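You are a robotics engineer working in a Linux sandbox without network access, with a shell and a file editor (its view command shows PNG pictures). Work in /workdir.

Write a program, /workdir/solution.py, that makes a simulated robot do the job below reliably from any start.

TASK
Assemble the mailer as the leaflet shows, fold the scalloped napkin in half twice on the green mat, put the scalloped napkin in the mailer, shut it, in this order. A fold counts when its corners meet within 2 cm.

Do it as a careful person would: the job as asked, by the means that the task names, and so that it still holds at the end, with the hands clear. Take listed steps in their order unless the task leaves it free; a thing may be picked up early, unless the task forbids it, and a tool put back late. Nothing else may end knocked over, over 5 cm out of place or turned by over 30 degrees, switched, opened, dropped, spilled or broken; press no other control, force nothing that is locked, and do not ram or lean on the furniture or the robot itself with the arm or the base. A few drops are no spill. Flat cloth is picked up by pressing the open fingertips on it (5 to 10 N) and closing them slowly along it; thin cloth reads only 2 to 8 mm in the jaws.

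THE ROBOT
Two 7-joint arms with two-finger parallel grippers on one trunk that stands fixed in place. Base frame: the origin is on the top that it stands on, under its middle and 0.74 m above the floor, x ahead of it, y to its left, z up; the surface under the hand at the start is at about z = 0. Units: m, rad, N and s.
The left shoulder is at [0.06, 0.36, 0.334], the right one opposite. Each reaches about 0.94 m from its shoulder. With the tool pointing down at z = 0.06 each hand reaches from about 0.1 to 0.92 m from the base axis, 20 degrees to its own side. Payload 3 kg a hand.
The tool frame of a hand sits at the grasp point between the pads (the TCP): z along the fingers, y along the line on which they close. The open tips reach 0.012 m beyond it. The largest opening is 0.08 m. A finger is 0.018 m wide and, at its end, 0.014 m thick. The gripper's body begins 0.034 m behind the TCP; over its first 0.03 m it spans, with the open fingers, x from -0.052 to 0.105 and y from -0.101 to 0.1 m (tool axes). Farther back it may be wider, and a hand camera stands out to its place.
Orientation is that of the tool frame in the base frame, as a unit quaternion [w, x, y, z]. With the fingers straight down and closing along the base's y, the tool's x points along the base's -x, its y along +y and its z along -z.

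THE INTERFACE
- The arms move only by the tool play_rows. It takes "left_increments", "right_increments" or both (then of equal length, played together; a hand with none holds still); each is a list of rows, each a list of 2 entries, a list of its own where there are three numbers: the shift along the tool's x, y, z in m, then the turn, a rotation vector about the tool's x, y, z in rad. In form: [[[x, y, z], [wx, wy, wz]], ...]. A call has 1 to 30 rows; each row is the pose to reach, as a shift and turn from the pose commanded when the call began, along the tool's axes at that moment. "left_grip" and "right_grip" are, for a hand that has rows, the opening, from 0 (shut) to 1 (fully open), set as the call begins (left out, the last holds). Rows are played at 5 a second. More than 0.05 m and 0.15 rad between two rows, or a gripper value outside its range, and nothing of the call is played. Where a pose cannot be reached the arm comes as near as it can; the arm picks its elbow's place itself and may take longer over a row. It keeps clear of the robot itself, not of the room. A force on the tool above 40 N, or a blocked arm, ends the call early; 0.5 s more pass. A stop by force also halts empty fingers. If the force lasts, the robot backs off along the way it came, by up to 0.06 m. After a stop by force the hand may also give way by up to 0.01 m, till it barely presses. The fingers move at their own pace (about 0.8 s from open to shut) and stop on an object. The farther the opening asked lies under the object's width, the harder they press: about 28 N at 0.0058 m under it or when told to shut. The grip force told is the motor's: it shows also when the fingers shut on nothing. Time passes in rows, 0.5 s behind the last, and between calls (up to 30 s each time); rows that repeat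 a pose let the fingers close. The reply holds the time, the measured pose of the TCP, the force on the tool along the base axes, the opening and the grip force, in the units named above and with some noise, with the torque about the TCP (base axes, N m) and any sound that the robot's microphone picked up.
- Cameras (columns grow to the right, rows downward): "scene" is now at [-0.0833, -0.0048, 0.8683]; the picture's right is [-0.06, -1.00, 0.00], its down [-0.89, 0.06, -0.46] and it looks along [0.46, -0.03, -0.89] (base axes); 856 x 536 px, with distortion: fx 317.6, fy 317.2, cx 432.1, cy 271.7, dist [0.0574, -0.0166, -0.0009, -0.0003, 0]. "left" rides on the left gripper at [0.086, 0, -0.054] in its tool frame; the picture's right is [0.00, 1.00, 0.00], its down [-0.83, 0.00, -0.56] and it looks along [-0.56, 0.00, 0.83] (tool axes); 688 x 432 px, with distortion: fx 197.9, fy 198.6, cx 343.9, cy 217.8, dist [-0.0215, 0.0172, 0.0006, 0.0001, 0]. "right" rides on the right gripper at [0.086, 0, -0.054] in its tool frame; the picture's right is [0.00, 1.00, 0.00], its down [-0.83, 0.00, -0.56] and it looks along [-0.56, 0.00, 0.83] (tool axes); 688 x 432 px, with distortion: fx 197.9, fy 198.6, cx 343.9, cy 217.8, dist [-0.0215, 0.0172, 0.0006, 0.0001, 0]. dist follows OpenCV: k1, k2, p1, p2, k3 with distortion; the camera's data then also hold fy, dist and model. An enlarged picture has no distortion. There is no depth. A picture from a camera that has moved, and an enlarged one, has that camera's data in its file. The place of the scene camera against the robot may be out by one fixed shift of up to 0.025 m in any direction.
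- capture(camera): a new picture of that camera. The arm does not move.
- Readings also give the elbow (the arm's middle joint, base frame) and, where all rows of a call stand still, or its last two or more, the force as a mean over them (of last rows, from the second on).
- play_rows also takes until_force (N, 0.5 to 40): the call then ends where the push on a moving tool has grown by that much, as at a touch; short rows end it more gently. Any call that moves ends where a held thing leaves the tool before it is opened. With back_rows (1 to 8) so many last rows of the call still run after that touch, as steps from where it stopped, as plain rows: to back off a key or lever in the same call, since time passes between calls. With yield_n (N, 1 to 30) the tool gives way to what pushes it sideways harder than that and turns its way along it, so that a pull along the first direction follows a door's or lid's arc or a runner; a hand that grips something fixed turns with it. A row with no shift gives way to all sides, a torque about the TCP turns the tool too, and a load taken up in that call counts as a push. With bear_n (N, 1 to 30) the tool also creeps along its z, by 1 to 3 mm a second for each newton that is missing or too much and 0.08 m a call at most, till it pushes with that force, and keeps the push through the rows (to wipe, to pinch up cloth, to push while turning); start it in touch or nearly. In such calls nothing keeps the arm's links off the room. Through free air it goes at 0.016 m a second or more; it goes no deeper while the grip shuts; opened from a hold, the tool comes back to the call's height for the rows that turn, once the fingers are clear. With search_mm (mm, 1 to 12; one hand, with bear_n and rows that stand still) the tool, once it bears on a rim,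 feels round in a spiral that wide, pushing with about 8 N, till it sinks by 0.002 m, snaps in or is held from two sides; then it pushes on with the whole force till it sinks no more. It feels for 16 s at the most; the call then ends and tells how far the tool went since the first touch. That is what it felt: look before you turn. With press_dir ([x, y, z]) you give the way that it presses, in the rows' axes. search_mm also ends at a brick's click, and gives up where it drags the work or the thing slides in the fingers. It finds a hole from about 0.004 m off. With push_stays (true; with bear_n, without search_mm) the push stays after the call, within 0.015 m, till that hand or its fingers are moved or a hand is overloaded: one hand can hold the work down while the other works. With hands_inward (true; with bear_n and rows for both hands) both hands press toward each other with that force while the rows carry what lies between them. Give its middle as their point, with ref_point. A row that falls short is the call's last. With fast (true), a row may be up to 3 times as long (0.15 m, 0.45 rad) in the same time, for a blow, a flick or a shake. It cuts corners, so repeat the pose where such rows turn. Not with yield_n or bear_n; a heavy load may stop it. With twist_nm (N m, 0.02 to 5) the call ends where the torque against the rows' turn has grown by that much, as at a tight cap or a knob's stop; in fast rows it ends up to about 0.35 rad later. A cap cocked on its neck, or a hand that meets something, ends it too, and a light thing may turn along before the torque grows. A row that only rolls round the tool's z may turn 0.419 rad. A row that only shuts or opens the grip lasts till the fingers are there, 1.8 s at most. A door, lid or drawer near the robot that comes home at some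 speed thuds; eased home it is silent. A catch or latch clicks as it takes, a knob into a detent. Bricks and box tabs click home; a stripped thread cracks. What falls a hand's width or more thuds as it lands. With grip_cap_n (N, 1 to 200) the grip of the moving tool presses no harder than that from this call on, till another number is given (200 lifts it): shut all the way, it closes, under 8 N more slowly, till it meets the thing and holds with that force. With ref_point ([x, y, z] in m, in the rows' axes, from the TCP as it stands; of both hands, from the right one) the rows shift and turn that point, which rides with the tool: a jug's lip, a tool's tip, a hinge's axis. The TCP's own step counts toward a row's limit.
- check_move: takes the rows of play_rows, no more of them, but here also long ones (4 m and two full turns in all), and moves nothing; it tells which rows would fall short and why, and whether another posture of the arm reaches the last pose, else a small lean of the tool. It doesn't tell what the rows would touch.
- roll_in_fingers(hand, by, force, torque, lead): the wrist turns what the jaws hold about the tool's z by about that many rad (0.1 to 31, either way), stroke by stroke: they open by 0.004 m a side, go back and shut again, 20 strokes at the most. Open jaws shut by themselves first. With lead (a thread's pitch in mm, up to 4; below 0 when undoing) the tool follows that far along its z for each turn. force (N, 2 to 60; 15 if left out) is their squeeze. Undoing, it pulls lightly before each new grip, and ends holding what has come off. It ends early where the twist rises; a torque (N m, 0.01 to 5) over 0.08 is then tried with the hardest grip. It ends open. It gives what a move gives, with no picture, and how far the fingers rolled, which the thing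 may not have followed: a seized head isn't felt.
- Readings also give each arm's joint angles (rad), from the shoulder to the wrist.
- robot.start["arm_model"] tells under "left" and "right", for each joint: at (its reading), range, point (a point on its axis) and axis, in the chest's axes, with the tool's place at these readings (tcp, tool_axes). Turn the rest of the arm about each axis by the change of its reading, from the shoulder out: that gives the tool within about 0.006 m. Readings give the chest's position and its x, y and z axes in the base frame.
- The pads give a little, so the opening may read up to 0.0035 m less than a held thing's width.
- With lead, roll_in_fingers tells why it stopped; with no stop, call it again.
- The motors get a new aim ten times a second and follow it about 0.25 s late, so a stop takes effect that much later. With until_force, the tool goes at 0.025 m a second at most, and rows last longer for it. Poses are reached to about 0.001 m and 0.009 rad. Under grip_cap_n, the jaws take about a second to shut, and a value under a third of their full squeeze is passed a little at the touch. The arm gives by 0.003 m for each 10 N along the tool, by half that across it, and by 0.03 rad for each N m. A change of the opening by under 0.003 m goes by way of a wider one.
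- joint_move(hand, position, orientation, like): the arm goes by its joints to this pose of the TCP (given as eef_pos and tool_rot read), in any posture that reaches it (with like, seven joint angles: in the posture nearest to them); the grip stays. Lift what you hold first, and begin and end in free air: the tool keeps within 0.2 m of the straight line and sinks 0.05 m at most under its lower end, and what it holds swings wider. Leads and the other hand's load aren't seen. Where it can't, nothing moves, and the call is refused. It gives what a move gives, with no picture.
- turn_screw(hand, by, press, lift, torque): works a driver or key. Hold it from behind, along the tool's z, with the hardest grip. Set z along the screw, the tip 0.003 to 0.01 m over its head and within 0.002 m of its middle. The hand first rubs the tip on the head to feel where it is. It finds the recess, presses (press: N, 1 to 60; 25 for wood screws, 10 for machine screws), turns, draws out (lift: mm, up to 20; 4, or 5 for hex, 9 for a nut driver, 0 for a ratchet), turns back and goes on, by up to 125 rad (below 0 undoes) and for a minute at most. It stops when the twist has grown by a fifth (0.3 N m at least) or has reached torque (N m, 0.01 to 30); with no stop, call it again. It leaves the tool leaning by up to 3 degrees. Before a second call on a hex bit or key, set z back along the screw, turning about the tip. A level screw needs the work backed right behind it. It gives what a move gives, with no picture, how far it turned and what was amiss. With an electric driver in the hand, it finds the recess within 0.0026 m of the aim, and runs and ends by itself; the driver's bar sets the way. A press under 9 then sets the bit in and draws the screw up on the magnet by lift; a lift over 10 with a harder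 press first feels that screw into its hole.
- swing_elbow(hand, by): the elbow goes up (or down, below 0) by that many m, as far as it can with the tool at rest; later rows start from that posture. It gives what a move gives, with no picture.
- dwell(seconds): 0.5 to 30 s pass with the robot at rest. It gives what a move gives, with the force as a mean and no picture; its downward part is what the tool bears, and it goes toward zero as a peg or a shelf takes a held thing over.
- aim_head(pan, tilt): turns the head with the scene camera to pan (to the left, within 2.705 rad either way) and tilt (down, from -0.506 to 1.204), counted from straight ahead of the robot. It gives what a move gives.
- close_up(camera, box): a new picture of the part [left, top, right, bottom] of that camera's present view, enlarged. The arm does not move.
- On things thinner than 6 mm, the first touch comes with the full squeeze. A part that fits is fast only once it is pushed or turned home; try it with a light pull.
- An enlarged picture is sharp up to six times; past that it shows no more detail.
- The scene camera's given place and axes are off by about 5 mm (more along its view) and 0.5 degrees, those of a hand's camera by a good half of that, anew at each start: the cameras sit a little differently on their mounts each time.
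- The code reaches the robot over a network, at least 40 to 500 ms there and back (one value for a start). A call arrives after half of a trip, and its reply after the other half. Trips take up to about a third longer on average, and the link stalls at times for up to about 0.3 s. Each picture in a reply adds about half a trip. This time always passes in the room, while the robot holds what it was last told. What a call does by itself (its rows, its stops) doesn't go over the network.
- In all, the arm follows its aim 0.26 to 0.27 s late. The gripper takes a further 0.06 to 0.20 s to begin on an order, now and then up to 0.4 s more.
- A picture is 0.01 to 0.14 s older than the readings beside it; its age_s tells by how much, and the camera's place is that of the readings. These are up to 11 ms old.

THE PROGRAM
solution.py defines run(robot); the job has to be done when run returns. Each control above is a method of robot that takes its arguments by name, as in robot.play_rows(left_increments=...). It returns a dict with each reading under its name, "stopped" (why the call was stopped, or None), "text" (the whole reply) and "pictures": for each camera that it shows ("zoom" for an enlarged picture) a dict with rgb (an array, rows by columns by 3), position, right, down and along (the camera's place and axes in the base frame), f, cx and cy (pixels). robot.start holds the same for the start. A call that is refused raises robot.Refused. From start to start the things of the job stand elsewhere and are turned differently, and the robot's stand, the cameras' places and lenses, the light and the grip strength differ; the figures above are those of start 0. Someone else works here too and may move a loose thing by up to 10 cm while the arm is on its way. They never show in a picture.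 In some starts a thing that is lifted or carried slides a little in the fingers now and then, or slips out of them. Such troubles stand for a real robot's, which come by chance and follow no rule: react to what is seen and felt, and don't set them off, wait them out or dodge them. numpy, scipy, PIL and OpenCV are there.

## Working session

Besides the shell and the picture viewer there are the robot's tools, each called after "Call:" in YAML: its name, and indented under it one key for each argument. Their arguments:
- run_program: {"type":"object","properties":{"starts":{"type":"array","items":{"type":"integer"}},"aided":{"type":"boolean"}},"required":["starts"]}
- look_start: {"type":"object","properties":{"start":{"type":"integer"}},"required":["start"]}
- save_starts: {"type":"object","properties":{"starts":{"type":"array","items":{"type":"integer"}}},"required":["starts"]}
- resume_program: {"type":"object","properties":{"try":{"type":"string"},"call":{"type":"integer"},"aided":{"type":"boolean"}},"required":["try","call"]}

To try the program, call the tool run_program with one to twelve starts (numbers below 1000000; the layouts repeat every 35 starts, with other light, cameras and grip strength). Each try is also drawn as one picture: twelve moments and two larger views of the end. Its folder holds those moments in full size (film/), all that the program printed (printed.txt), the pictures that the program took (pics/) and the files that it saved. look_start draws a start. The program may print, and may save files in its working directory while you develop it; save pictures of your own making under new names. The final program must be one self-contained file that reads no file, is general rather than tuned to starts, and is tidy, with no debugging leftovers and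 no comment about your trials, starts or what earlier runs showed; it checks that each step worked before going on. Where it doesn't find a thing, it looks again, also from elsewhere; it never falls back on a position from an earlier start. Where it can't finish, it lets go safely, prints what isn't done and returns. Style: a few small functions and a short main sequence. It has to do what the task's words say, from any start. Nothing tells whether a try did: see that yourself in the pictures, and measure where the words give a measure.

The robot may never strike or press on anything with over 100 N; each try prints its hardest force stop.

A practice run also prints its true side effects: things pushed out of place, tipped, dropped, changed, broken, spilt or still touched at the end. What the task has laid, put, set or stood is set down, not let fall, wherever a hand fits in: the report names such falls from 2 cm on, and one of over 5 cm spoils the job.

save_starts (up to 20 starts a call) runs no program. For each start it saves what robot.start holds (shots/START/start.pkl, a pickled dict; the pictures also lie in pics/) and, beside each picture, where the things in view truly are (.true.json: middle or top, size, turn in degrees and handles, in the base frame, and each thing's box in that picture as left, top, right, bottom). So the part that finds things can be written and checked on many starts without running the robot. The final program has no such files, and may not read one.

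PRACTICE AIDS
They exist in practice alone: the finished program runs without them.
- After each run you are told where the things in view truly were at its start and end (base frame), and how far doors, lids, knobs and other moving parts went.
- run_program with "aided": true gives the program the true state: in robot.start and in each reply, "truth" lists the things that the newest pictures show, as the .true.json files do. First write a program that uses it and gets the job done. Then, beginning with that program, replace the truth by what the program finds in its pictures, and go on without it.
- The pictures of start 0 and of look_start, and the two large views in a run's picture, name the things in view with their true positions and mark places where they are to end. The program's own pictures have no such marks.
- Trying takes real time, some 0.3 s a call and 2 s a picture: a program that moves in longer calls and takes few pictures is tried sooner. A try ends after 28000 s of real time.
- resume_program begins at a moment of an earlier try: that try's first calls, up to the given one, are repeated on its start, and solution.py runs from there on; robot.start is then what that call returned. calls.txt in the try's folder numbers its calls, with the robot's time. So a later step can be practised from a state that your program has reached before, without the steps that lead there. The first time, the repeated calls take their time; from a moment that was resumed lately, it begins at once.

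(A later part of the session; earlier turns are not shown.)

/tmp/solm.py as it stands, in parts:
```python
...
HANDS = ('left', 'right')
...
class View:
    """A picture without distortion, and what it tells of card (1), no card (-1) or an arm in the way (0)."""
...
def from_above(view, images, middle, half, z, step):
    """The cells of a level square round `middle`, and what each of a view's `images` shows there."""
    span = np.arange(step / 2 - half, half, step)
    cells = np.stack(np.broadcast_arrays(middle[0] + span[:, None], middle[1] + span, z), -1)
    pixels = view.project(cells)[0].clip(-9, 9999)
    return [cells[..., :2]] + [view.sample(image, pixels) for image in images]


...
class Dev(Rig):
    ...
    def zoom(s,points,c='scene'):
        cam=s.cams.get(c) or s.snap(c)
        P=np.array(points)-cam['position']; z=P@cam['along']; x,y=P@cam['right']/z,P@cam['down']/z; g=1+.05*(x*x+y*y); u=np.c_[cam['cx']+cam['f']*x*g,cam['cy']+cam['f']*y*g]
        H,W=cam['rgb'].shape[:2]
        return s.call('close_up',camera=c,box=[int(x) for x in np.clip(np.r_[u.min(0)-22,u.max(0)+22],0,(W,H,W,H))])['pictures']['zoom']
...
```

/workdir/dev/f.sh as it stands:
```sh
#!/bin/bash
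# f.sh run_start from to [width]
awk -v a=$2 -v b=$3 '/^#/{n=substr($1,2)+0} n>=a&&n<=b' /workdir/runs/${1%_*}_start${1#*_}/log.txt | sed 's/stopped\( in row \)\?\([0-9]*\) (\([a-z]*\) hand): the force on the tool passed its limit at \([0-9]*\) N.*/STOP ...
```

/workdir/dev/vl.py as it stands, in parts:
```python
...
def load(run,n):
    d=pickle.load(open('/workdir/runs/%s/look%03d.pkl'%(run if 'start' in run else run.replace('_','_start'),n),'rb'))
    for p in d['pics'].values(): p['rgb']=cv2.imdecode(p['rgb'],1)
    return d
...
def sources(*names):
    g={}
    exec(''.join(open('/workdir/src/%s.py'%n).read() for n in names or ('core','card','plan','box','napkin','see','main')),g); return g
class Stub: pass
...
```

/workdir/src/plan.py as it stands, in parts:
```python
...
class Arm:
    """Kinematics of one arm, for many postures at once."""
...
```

```bash
cd /workdir; sed -n 270,362p src/see.py
```

```text
        card, rays = view.sample(view.card, pixels).ravel(), view.rays(pixels.reshape(-1, 2))
        open_ = (card != 0) & np.isinf(cast(eye, rays, options[0], [name for name in NAMES if name not in moving]))
        for i, poses in enumerate(options):
            depth = cast(eye, rays[open_], poses, moving)
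            score[i] += 1e4 * (card[open_] * (6 * np.nan_to_num(depth, posinf=0) / view.f) ** 2).sum()
            offset = find_edges(view, poses, 0.003, moving)[3]
            score[i] += 0.3 * np.where(np.isnan(offset), -0.5, 1 - (offset / 0.006) ** 2).clip(-0.5).sum()
    return angles[np.argmax(score)]


def refold(rig, views, seen, creases):
    """Try other angles for `creases`, and for those whose rims do not show where they should."""
    for crease in NAMES[1:]:
        if not locked(rig, crease) and (crease in creases or seen.missed[crease] > 2 + 0.5 * seen.found[crease]):
            angle = search_crease(views, seen.box, seen.folds, crease)
            if abs(angle - seen.folds[crease]) > 2:
                again = Sighting(rig, views, seen.box, {**seen.folds, crease: angle})
                if again.score > seen.score + 4 and again.found[crease] > 0.7 * again.missed[crease]:
                    seen = again
    return seen


def sight(rig, views, creases):
    """Find the mailer in the views, ever farther from where and how it is expected."""
    best = refold(rig, views, Sighting(rig, views, rig.box, rig.folds), creases)
    for far, turn in ((0.02, 6), (0.05, 12), (0.12, 25), (0.25, 180)):
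        if best.share > 0.72:
            break
        for folds in (rig.folds, rig.seen)[:1 + bool(creases)]:
            seen = Sighting(rig, views, search_place(views, rig.box, folds, far, turn), folds)
            if seen.share > 0.3:
                best = max(best, refold(rig, views, seen, creases), key=lambda seen: seen.score)
    return best


def take_views(rig):
    """Pictures of the mailer from all cameras that have it in view."""
    points = card_points(rig.box, rig.folds)
    views = [take_view(rig, 'scene', points)]
    for hand in HANDS:
        x, y, z = ((points - apply(rig.aim[hand], (0.086, 0, -0.054))) @ rig.aim[hand][:3, :3]).T
        ahead, down = 0.83 * z - 0.56 * x, -0.56 * z - 0.83 * x
        if ((abs(y) < 1.7 * ahead) & (down > -ahead) & (down < 0.3 * ahead) & (ahead < 0.7)).any():
            views.append(take_view(rig, hand))
    return views


def look(rig, creases=(), elsewhere=True):
    """Find where the mailer is and how it is folded, with a special eye on `creases` and those just folded."""
    if isinstance(rig, Rehearsal):
        return
    creases = [name for name in NAMES[1:]
               if name in creases or abs(rig.folds[name] - rig.seen[name]) > 8 and not locked(rig, name)]
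    views = take_views(rig)
    seen = sight(rig, views, creases)
    hand = other(rig.holder[0]) if rig.holder else 'right'
    for facings in ((260, 240, 280, 180), (110, 130, 90, 150))[:2 * elsewhere]:
        unseen = [name for name in creases if seen.found[name] < 4 and name[0] not in ('top', 'inner')]
        if seen.share > 0.6 and seen.doubt < 0.002 and not unseen:
            break
        try:
            go_to_view(rig, hand, apply(seen.box if seen.share > 0.4 else rig.box, (0, 0.03, 0)), facings)
        except Failed:
            continue
        views += take_views(rig)
        seen = sight(rig, views, creases)
    if seen.share < 0.4:
        raise Failed('the mailer is not to be seen')
    if seen.share > 0.8:
        rig.skew, rig.sure = seen.skew, seen.sure
    rig.box, rig.seen = seen.box, {**rig.folds, **seen.folds}
    rig.folds = dict(rig.seen)
    if rig.holder:
        held = np.linalg.inv(rig.box) @ rig.aim[rig.holder[0]]
        rig.held = shift(z=rig.held[2, 3] - held[2, 3]) @ held


# ---------------------------------------------------------------- seeing the table and the napkin

GLOW = 9              # mm by which it looks larger than it is
HEM = 0.007           # from a corner of the napkin to its white


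def from_above(view, images, middle, half, z, step):
    """The cells of a level square round `middle`, and what each of a view's `images` shows there."""
    span = np.arange(step / 2 - half, half, step)
    cells = np.stack(np.broadcast_arrays(middle[0] + span[:, None], middle[1] + span, z), -1)
    pixels = view.project(cells)[0].clip(-9, 9999)
    return [cells[..., :2]] + [view.sample(image, pixels) for image in images]


def densest(view, image, side):
    """The middle of the square on the table that holds most of `image`, and how full it is."""
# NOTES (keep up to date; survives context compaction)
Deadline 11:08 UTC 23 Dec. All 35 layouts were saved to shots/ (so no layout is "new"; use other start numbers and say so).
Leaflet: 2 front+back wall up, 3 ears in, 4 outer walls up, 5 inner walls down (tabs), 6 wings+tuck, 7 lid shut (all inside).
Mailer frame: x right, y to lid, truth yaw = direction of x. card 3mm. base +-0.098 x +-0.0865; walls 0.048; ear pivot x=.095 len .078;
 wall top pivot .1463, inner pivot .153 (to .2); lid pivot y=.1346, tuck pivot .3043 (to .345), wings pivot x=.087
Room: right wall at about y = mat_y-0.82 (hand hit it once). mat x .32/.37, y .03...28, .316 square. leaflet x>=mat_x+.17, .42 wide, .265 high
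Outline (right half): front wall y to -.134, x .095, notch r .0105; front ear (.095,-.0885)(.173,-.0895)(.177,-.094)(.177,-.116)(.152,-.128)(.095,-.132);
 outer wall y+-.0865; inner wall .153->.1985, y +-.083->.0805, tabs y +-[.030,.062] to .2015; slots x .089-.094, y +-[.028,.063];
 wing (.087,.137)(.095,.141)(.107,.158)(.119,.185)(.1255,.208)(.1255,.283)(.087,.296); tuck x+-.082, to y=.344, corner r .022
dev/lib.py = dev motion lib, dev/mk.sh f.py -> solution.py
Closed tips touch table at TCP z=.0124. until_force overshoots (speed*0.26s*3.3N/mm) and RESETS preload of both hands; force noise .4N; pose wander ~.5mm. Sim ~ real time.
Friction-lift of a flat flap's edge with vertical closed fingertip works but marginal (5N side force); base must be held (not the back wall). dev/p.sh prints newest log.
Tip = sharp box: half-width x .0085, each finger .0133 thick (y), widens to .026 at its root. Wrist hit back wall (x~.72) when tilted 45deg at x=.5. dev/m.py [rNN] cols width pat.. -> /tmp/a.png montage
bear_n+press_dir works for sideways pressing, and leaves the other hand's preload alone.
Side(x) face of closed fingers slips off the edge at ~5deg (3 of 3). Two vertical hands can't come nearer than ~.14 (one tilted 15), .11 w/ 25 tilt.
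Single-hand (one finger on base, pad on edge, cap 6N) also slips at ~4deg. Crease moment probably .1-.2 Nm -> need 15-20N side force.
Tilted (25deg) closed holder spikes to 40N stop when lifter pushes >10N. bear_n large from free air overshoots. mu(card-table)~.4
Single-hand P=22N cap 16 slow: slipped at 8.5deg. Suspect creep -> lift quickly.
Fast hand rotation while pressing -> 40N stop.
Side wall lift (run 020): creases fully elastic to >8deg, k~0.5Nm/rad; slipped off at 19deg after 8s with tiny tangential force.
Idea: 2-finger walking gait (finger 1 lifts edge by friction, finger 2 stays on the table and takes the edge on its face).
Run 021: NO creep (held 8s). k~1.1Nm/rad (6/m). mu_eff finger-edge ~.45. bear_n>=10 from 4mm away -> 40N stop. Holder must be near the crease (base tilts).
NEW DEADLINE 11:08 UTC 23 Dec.
Runs 022/023: finger 1 corner lift works (8deg, or 15mm with base tilting), but handover to finger 2 dropped the edge twice.
Run 024: gait WORKS when preload is kept (total stiffness only ~2.3N/mm since the blank gives with the holder) -> use 3mm preload.
Run 025 (dev/gait_ok.py): front wall to 92deg OK with gait. Yield ~0.27Nm (6N at edge) from 17deg. Springs back 92 -> 48 (no time dependence).
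```

```bash
cd /workdir; for s in 70 71 72 78 90 92 96 99 103; do echo "== $s"; grep -a -E "size|packed" runs/070_start$s/printed.txt | cut -c1-260; done; ls runs/070_start72 | head -60; ls runs/070_start72/pics | wc -l
```

```text
== 70
#445 size[251,250] spread[4,3] yaw2 true[[-243,248],[-247,3],[0,-2],[4,243]] span349 rw1.7 lw1.7 
#487 size[125,254] spread[4,4] yaw2 true[[4,244],[-2,0],[3,1],[-2,246]] span246 rw3.1 
#514 size[135,138] spread[5,14] yaw-1 true[[-3,5],[-14,3],[-11,4],[-10,-2]] span11 
#516 size[136,134] spread[6,8] yaw1 true[[-2,6],[-13,4],[-10,5],[-11,-1]] span11 rw3.0 #546 packed [[131,-498,10],[120,-498,4],[120,-500,5],[119,-504,9]] span 13
== 71
#427 size[247,245] spread[1,0] yaw1 true[[-243,245],[-243,0],[3,-1],[3,243]] span348 rw1.8 lw1.2 
#465 size[121,250] spread[1,2] yaw1 true[[2,245],[4,0],[4,0],[0,245]] span245 rw2.6 
#493 size[127,128] spread[2,6] yaw-4 true[[-8,8],[-5,15],[-5,11],[-8,8]] span8 
#495 size[127,127] spread[3,5] yaw-4 true[[-8,8],[-5,15],[-5,11],[-8,8]] span8 rw3.3 #524 packed [[110,-504,8],[118,-496,4],[118,-498,5],[113,-502,8]] span 12
== 72
#439 size[248,246] spread[2,2] yaw2 true[[-246,245],[-248,0],[-1,-2],[1,242]] span349 rw1.6 lw1.9 
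#479 size[116,253] spread[2,5] yaw-0 true[[1,249],[3,4],[-1,-2],[0,243]] span250 rw3.0 
#507 size[127,129] spread[4,-2] yaw-2 true[[-9,0],[-4,4],[-9,-3],[-5,1]] span9 
#509 size[127,130] spread[3,-2] yaw-2 true[[-8,-1],[-4,3],[-9,-4],[-5,0]] span9 rw3.8 #537 packed [[196,-478,8],[198,-450,4],[189,-480,4],[198,-479,6]] span 31
== 78
#416 size[250,248] spread[3,2] yaw2 true[[-243,245],[-247,0],[0,-5],[3,240]] span349 rw1.9 lw1.8 
#454 size[122,251] spread[2,2] yaw4 true[[4,238],[-7,-6],[0,-5],[0,240]] span246 lw3.2 
#483 size[138,146] spread[18,14] yaw-6 true[[6,20],[-3,2],[3,-1],[1,10]] span22 
#488 size[138,145] spread[18,13] yaw-6 true[[5,22],[-4,4],[1,1],[0,12]] span22 rw3.5 #518 packed [[214,-499,10],[196,-515,4],[197,-516,5],[203,-505,9]] span 25
== 90
#528 size[248,248] spread[2,1] yaw2 true[[-243,247],[-246,2],[0,-2],[3,243]] span348 rw1.7 l!!!w0.0 l!!w0.1 lw0.1 lw0.0 l!!w0.0 l!!!!w0.0 l!!!w0.0 l!!w1.5 
#647 size[121,250] spread[3,15] yaw1 true[[3,240],[-28,7],[-6,3],[-16,246]] span243 r!w2.5 
#674 size[133,129] spread[4,-5] yaw4 true[[-6,7],[-37,17],[-17,4],[-26,-1]] span33 
#676 size[132,129] spread[5,-5] yaw3 true[[-5,9],[-36,19],[-16,5],[-24,1]] span33 rw3.5 RESCUE45 #709 packed [[179,-502,13],[158,-482,4],[170,-502,10],[157,-504,18]] span 30
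== 92
#464 size[248,248] spread[2,1] yaw2 true[[-241,245],[-246,1],[1,-6],[5,239]] span348 rw1.5 lw1.6 
#501 size[119,251] spread[1,3] yaw4 true[[5,242],[1,-3],[1,-4],[1,241]] span245 lw7.4 lw2.8 
#548 size[128,127] spread[2,3] yaw2 true[[-3,0],[-5,1],[-5,-3],[-6,-3]] span4 
#553 size[130,128] spread[4,4] yaw2 true[[-5,2],[-8,3],[-8,-1],[-9,-1]] span4 rw3.3 #581 packed [[215,-469,11],[209,-469,4],[208,-473,5],[212,-470,9]] span 10
== 96
#506 size[248,247] spread[2,2] yaw1 true[[-244,244],[-246,0],[1,-3],[2,243]] span348 rw1.5 lw1.5 
#542 size[125,249] spread[2,1] yaw1 true[[-2,245],[-5,0],[0,-2],[0,244]] span246 rw2.7 
#569 size[134,137] spread[14,8] yaw-5 true[[0,19],[-3,5],[2,1],[-3,5]] span18 
#571 size[134,136] spread[13,8] yaw-5 true[[-1,17],[-4,4],[2,0],[-4,4]] span18 rw3.1 #602 packed [[215,-491,13],[197,-505,4],[199,-512,5],[196,-507,9]] span 28
== 99
#408 size[250,247] spread[2,2] yaw2 true[[-243,245],[-247,1],[0,-4],[3,242]] span348 rw1.6 lw1.7 
#444 size[120,250] spread[2,5] yaw1 true[[1,249],[-1,5],[1,-1],[0,245]] span249 r!w2.7 
#473 size[126,140] spread[13,8] yaw-7 true[[-5,14],[-3,11],[-1,4],[-2,14]] span10 
#475 size[126,140] spread[13,8] yaw-7 true[[-5,14],[-3,11],[-1,4],[-2,14]] span10 rw3.7 #504 packed [[181,-474,10],[165,-473,4],[162,-481,5],[175,-475,8]] span 21
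== 103
#511 size[249,248] spread[2,1] yaw2 true[[-245,245],[-248,1],[-1,-3],[2,242]] span348 rw1.7 lw1.8 
#549 size[116,254] spread[2,2] yaw3 true[[-3,248],[1,2],[-3,-2],[1,242]] span250 rw2.8 
#576 size[130,141] spread[15,8] yaw-4 true[[-11,7],[1,6],[-2,-4],[-1,6]] span14 
#578 size[131,142] spread[16,9] yaw-5 true[[-10,9],[2,8],[-1,-2],[0,9]] span14 rw3.7 #607 packed [[194,-466,15],[201,-471,4],[189,-479,4],[199,-473,8]] span 18
calls.txt
film
film.png
log.txt
look001.pkl
look002.pkl
look003.pkl
look004.pkl
look005.pkl
look006.pkl
look007.pkl
look008.pkl
look009.pkl
look010.pkl
look011.pkl
look012.pkl
look013.pkl
look014.pkl
look015.pkl
look016.pkl
look017.pkl
look018.pkl
look019.pkl
look020.pkl
look021.pkl
look022.pkl
look023.pkl
look024.pkl
look025.pkl
look026.pkl
look027.pkl
look028.pkl
look029.pkl
look030.pkl
look031.pkl
look032.pkl
look033.pkl
look034.pkl
look035.pkl
look036.pkl
look037.pkl
look038.pkl
look039.pkl
look040.pkl
look041.pkl
look042.pkl
look043.pkl
nap439.pkl
nap479.pkl
nap507.pkl
nap509.pkl
pics
printed.txt
solution.py
272
```

```bash
cd /workdir; cat dev/m.py; for s in 72 96 99 70; do ls runs/070_start$s/pics | tail -22 | tr '\n' ' '; echo; done; dev/f.sh 070_72 509 540 120
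```

```text
import sys,glob,re,os
from PIL import Image,ImageDraw
# m.py [rNN[_start]] cols width pattern... -> /tmp/a.png
a=sys.argv[1:]
runs=sorted(glob.glob('/workdir/runs/*'),key=lambda d:int(os.path.basename(d).split('_')[0]))
ds=runs[-1:]
if a[0].startswith('r'):
    n,*st=a[0][1:].split('_'); ds=[r for r in runs if int(os.path.basename(r).split('_')[0])==int(n) and (not st or r.split('start')[-1] in st)]; a=a[1:]
cols,w=int(a[0]),int(a[1]); fs=[]
for d in ds:
  for p in a[2:]:
    p,*sl=p.split('@'); f=sorted(glob.glob(f'{d}/{p}' if '/' in p or p.endswith('.png') else f'{d}/pics/*{p}*.png'))
    fs+=eval('f[%s]'%sl[0]) if sl else f
ims=[Image.open(f).convert('RGB') for f in fs]
ims=[i.resize((w,int(i.height*w/i.width)),Image.LANCZOS) for i in ims]
h=max(i.height for i in ims); W=Image.new('RGB',(cols*w,h*((len(ims)+cols-1)//cols)))
for k,(i,f) in enumerate(zip(ims,fs)):
    i=i.point(lambda v:255*(v/255)**0.75); ImageDraw.Draw(i).text((3,3),f.split('start')[-1].split('/')[0]+' '+os.path.basename(f),fill=(255,255,0)); W.paste(i,((k%cols)*w,(k//cols)*h))
W.save('/tmp/a.png'); print(ds[0],len(fs))
616_left.json 616_left.png 617_right.json 617_right.png 628_zoom.json 628_zoom.png 629_left.json 629_left.png 630_right.json 630_right.png 650_zoom.json 650_zoom.png 651_left.json 651_left.png 652_right.json 652_right.png 658_zoom.json 658_zoom.png 659_left.json 659_left.png 660_right.json 660_right.png 
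686_left.json 686_left.png 687_right.json 687_right.png 699_zoom.json 699_zoom.png 700_left.json 700_left.png 701_right.json 701_right.png 720_zoom.json 720_zoom.png 721_left.json 721_left.png 722_right.json 722_right.png 729_zoom.json 729_zoom.png 730_left.json 730_left.png 731_right.json 731_right.png 
584_left.json 584_left.png 585_right.json 585_right.png 596_zoom.json 596_zoom.png 597_left.json 597_left.png 598_right.json 598_right.png 620_zoom.json 620_zoom.png 621_left.json 621_left.png 622_right.json 622_right.png 628_zoom.json 628_zoom.png 629_left.json 629_left.png 630_right.json 630_right.png 
623_left.json 623_left.png 624_right.json 624_right.png 636_zoom.json 636_zoom.png 637_left.json 637_left.png 638_right.json 638_right.png 657_zoom.json 657_zoom.png 658_left.json 658_left.png 659_right.json 659_right.png 666_zoom.json 666_zoom.png 667_left.json 667_left.png 668_right.json 668_right.png 
#510 903s scoop:6  R[0,0,0] w49.4 
#512 905s scoop:6  R[0,1,1] w49.4 
#513 906s gather:7  R[0,0,0] w49.4 
#516 910s touch:6  R[0,0,2] w49.4 
#517 911s touch:6  R[0,0,2] w49.4 
#518 913s touch:6  R[-1,0,5] w49.4 
#519 914s gather:11  R[0,1,5] w42.3 
#520 915s gather:11  R[-1,1,5] w35.9 
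#521 917s gather:11  R[-1,2,4] w30.0 
#522 919s gather:11  R[1,2,6] w24.3 
#523 920s gather:11  R[0,2,5] w18.4 
#524 922s gather:11  R[1,2,6] w11.5 
#525 924s gather:11  L[-1,-1,0] w13.9 R[0,1,5] w5.9 
#526 925s gather:11  R[0,2,4] w3.9 
#527 926s gather:12  R[0,0,0] w3.8 
#533 941s lay:4  R[1,0,-1] w19.8 
   look 37 pics 2 err -1.2,1.3,0.2 share 0.95 doubt 0.6 moved 1   
== shut_lid (66, 52) [-0.207  0.026  0.041] ('left', -1) [(0.37, -0.35, 280)]
```

```bash
cd /workdir; python3 - <<'E'
import glob,os
from PIL import Image,ImageDraw
ims=[]
for s,n in ((72,537),(96,602),(99,504),(78,518),(103,607),(70,546)):
    fs=[f for f in sorted(glob.glob(f'runs/070_start{s}/pics/*zoom.png')) if abs(int(os.path.basename(f)[:3])-n)<4]
    print(s,[os.path.basename(f) for f in sorted(glob.glob(f'runs/070_start{s}/pics/*.png')) if abs(int(os.path.basename(f)[:3])-n)<4])
    i=Image.open(fs[0]).convert('RGB'); i=i.resize((520,int(i.height*520/i.width))); ImageDraw.Draw(i).text((3,3),str(s),fill=(255,255,0)); ims.append(i)
h=max(i.height for i in ims); W=Image.new('RGB',(1560,2*h))
for k,i in enumerate(ims): W.paste(i,((k%3)*520,(k//3)*h))
W.save('/tmp/a.png')
E
```

```text
72 []Traceback (most recent call last):
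  File "<stdin>", line 7, in <module>
IndexError: list index out of range
```

View /tmp/a.png

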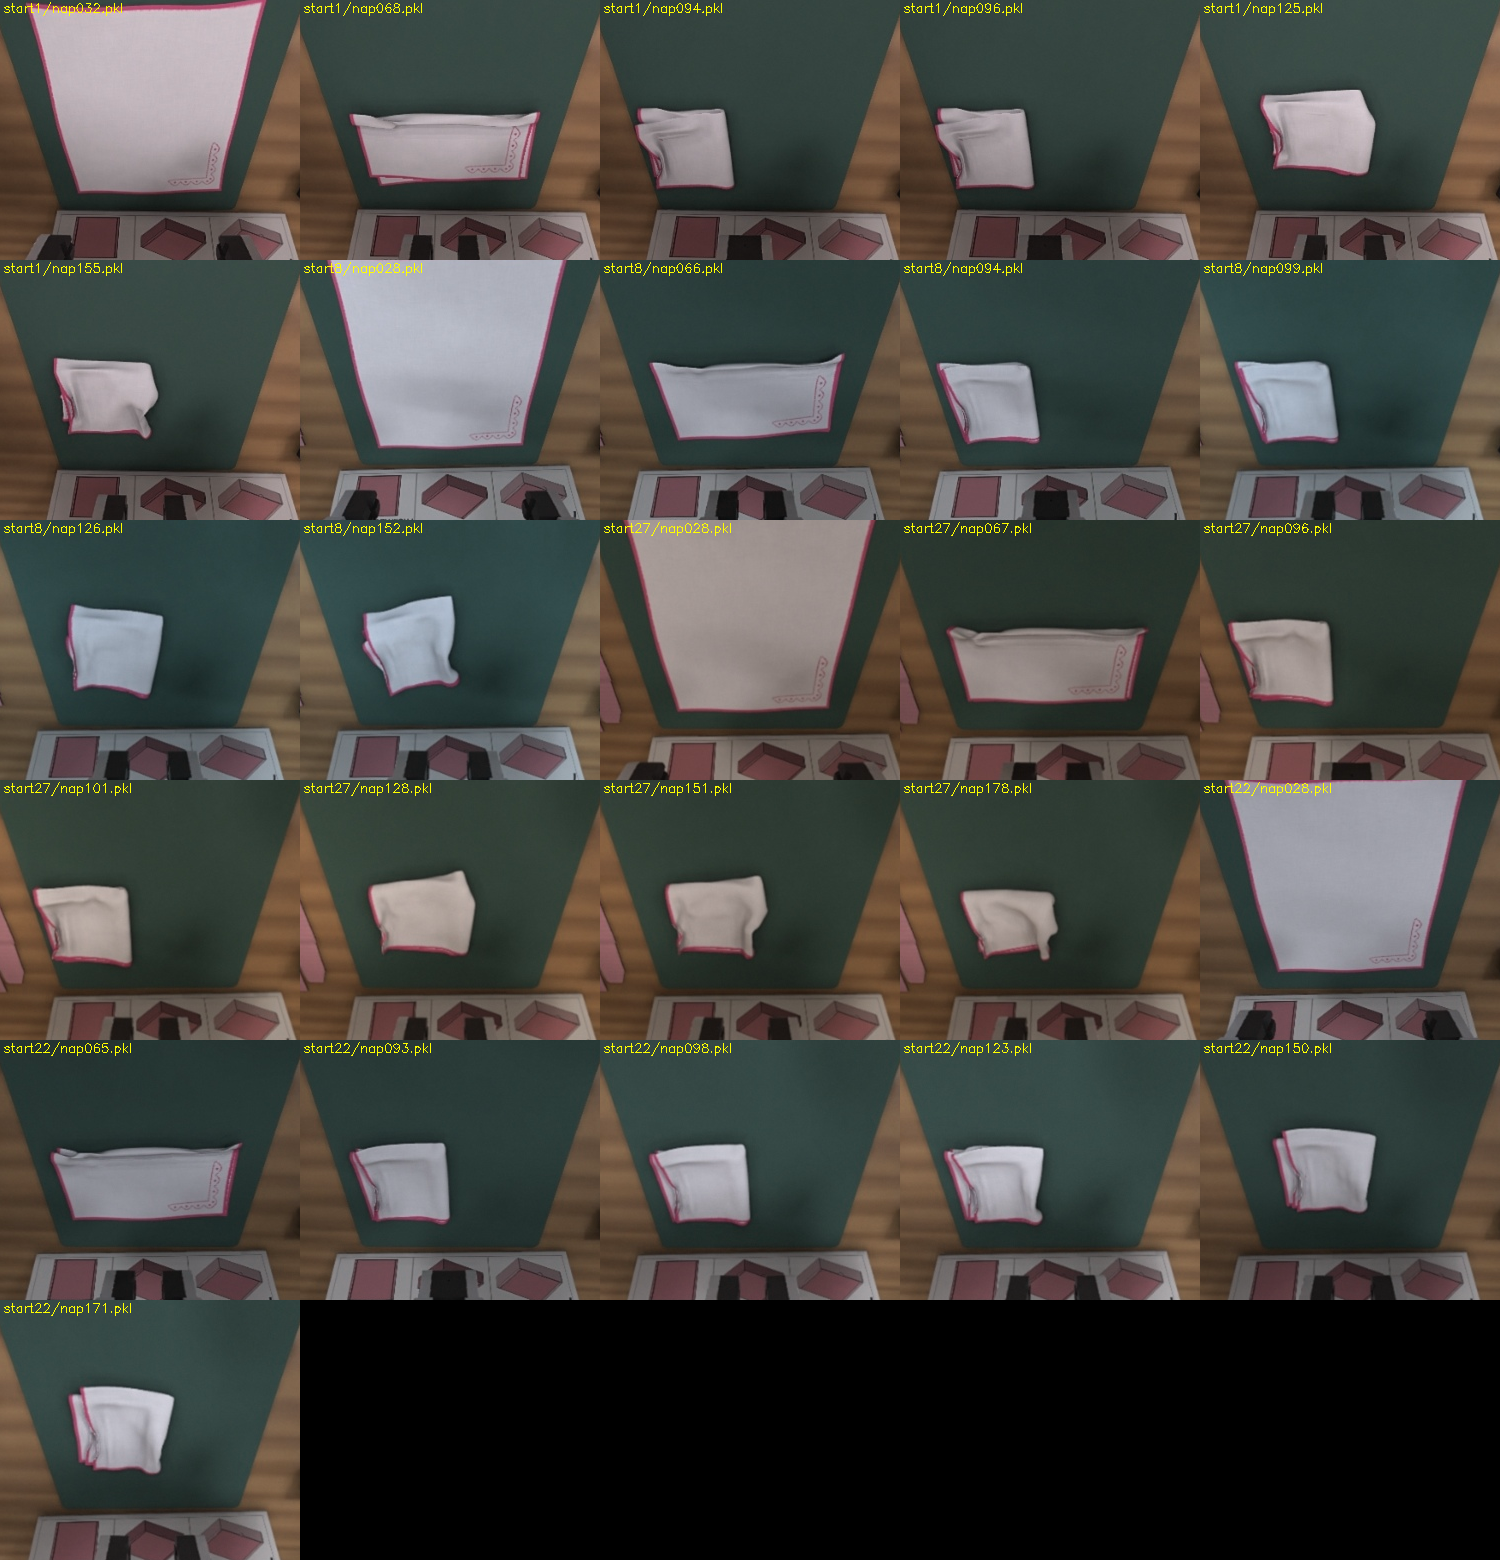

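```bash
cd /workdir; python3 - <<'E'
import glob,os,pickle,cv2,numpy as np
ims=[]
for s in (72,96,99,78,103,70):
    for f in sorted(glob.glob(f'runs/070_start{s}/look*.pkl')):
        d=pickle.load(open(f,'rb'))
        if d['where']=='pack':
            print(s,f,[c for c,_,_ in d['shots']],np.round(d['truth'][0][:2,3]-d['mat'],3),round(np.degrees(np.arctan2(d['truth'][0][1,0],d['truth'][0][0,0]))))
            C=np.array(d['T']['scalloped napkin']['own_corners']); B=d['truth'][0]; print(np.round(1000*(C-B[:3,3])@B[:3,:3]).astype(int).tolist())
            for c,p,_ in d['shots'][:2]:
                i=cv2.imdecode(p['rgb'],1)[...,::-1]; i=cv2.resize(i,(500,380)); i=np.uint8(255*(i/255)**.75).copy(); cv2.putText(i,str(s),(5,20),0,.6,(0,255,255),1); ims.append(i)
W=np.concatenate([np.concatenate(ims[k:k+4],1) for k in range(0,12,4)],0); cv2.imwrite('/tmp/a.png',W)
E
```

```text
72 runs/070_start72/look037.pkl ['scene', 'right'] [ 0.178 -0.411] -130
[[39, 57, 8], [17, 41, 4], [45, 53, 4], [39, 59, 6]]
96 runs/070_start96/look045.pkl ['scene', 'left', 'right'] [ 0.166 -0.44 ] -130
[[7, 70, 13], [29, 66, 4], [34, 72, 5], [32, 66, 9]]
99 runs/070_start99/look035.pkl ['scene', 'right'] [ 0.146 -0.411] -130
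[[26, 67, 10], [35, 55, 4], [43, 57, 5], [30, 63, 8]]
78 runs/070_start78/look036.pkl ['scene', 'right'] [ 0.178 -0.442] -130
[[21, 64, 10], [45, 61, 4], [45, 62, 5], [32, 60, 9]]
103 runs/070_start103/look043.pkl ['scene', 'right'] [ 0.178 -0.409] -130
[[33, 49, 15], [32, 58, 4], [46, 54, 4], [35, 57, 8]]
70 runs/070_start70/look038.pkl ['scene', 'left', 'right'] [ 0.089 -0.442] -110
[[39, 58, 10], [42, 48, 4], [44, 49, 5], [48, 49, 9]]
```

View /tmp/a.png

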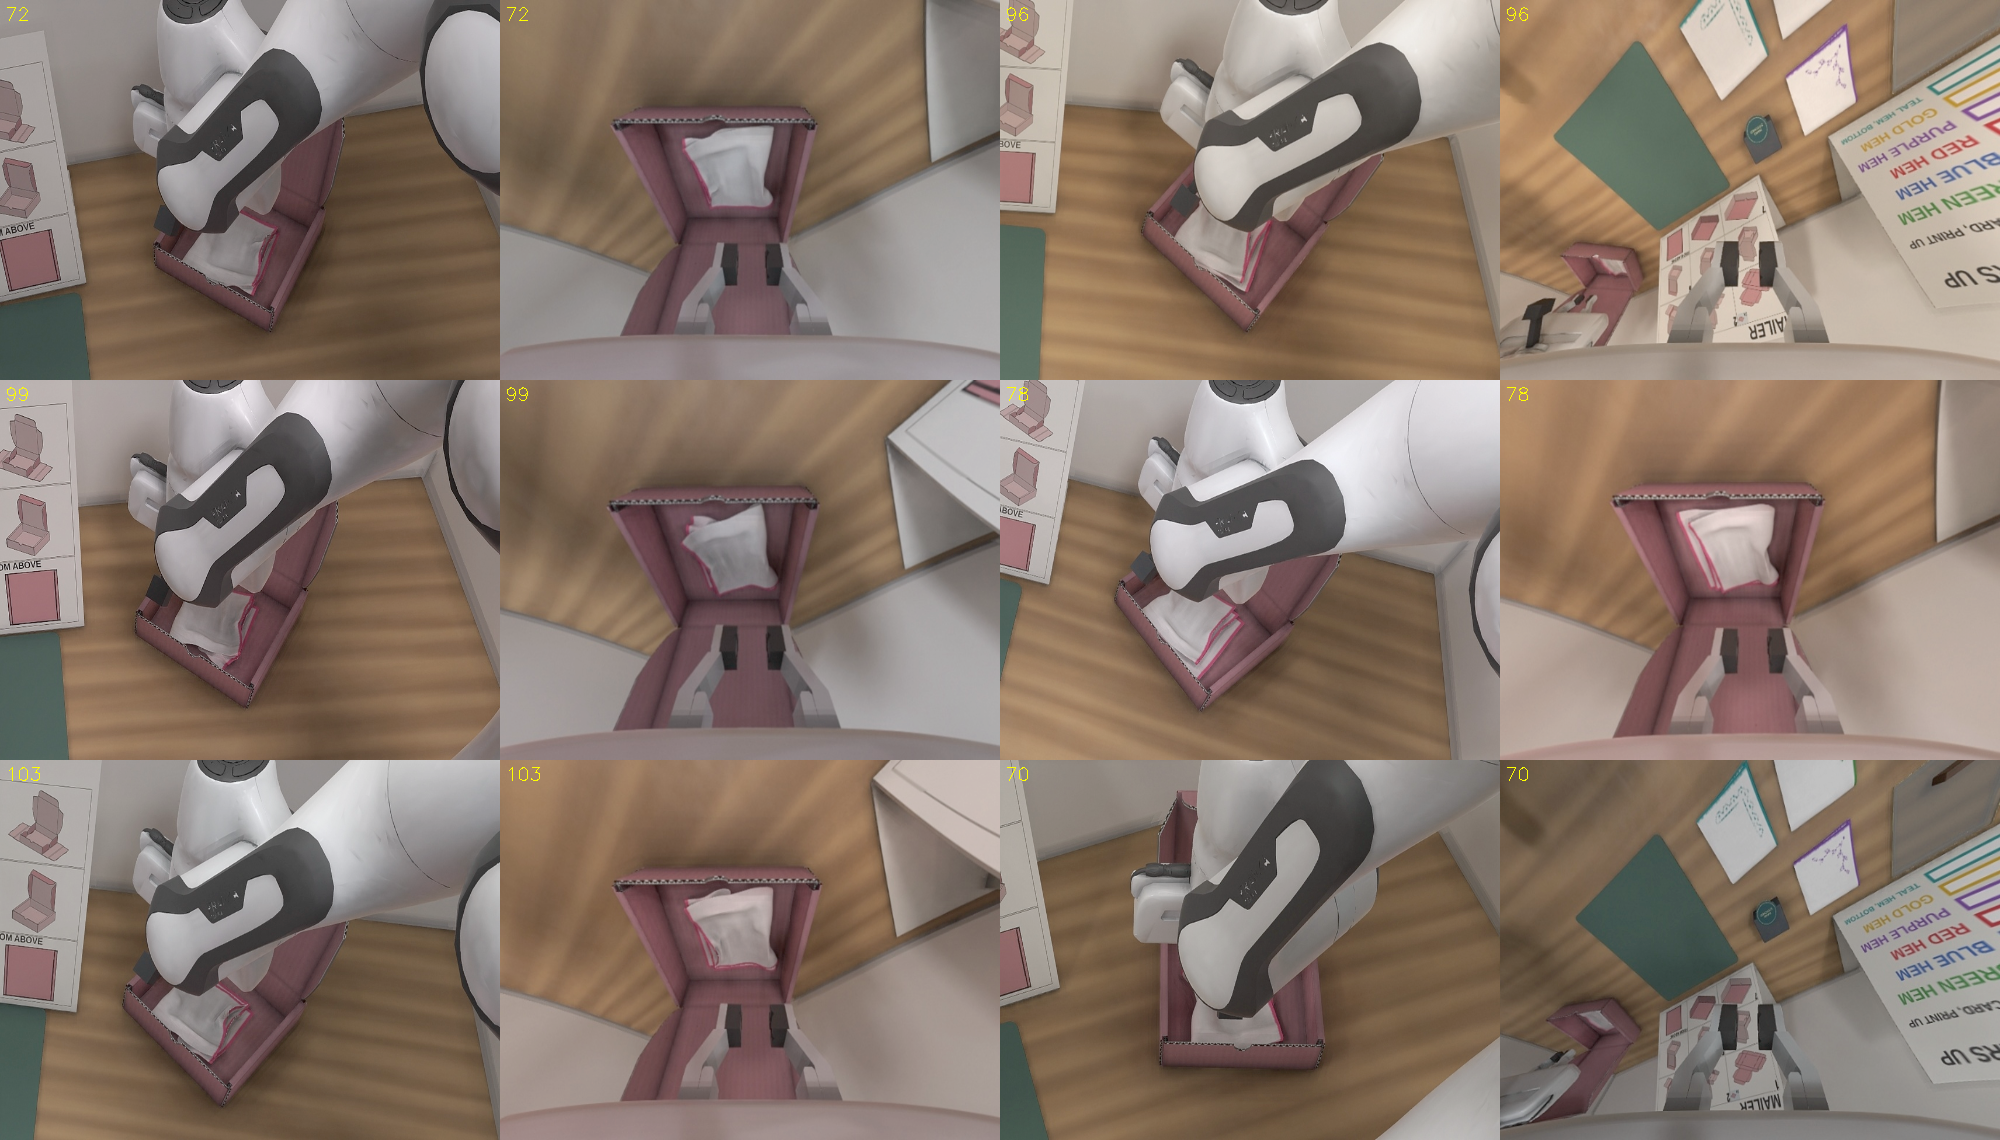

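```bash
cd /workdir; cat > dev/nv.py <<'E'
# nv.py RUN starts -> top views of the saved napkin looks with true corners
import sys,glob,pickle,os
exec(''.join(open('/workdir/src/%s.py'%n).read() for n in('core','card','plan','box','napkin','see')))
run=sys.argv[1]; pick=eval('np.s_[%s]'%sys.argv[2]); cols=int(sys.argv[3]); half=float(sys.argv[4]); ims=[]
for s in sys.argv[5:]:
    for f in np.atleast_1d(np.array(sorted(glob.glob(f'/workdir/runs/{run}_start{s}/nap*.pkl')))[pick]):
        d=pickle.load(open(f,'rb')); cam,p,now=d['shots'][-1]; p=dict(p); p['rgb']=cv2.imdecode(p['rgb'],1)
        class R: pass
        r=R(); r.skew=d['skew']; r.now=now; r.arms={h:Arm(d['arm'],h) for h in HANDS}
        v=View(r,cam,p); C=np.array(d['T']['scalloped napkin']['own_corners']); m=C.mean(0)[:2]
        if np.ptp(C[:,1])<.1: m=m+(-.05,.05)
        elif np.ptp(C[:,0])<.1: m=m+(-.05,0)
        st=half/190; cells,*ch=from_above(v,[v.rgb[...,i] for i in(2,1,0)],m,half,.005,st)
        i=np.stack(ch,-1)[::-1,::-1]; i=np.uint8(np.clip(255*(i/np.percentile(i,99))**1.2,0,255)).copy()
        for k,c in enumerate(C):
            u=(190-(c[1]-m[1])/st,190-(c[0]-m[0])/st); cv2.circle(i,tuple(np.int32(u).tolist()),3,[(0,0,255),(255,0,0),(255,255,0),(0,255,255)][k],-1)
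        cv2.putText(i,s+' '+os.path.basename(f)[3:-4],(5,20),0,.6,(0,255,255),1); ims.append(i[:380,:380])
while len(ims)%cols: ims.append(0*ims[0])
cv2.imwrite('/tmp/a.png',np.concatenate([np.concatenate(ims[k:k+cols],1) for k in range(0,len(ims),cols)],0))
E
python3 dev/nv.py 070 2 4 0.1 70 71 72 92 78 96 99 103; cp /tmp/a.png /tmp/b.png; python3 dev/nv.py 070 1 4 0.15 70 71 72 92 78 96 99 103; python3 -c "
import cv2,numpy as np
a=cv2.imread('/tmp/a.png');b=cv2.imread('/tmp/b.png');cv2.imwrite('/tmp/a.png',np.concatenate([a[60:320],b[:380],a[440:700],b[380:]]))"
```

```text
(no output)
```

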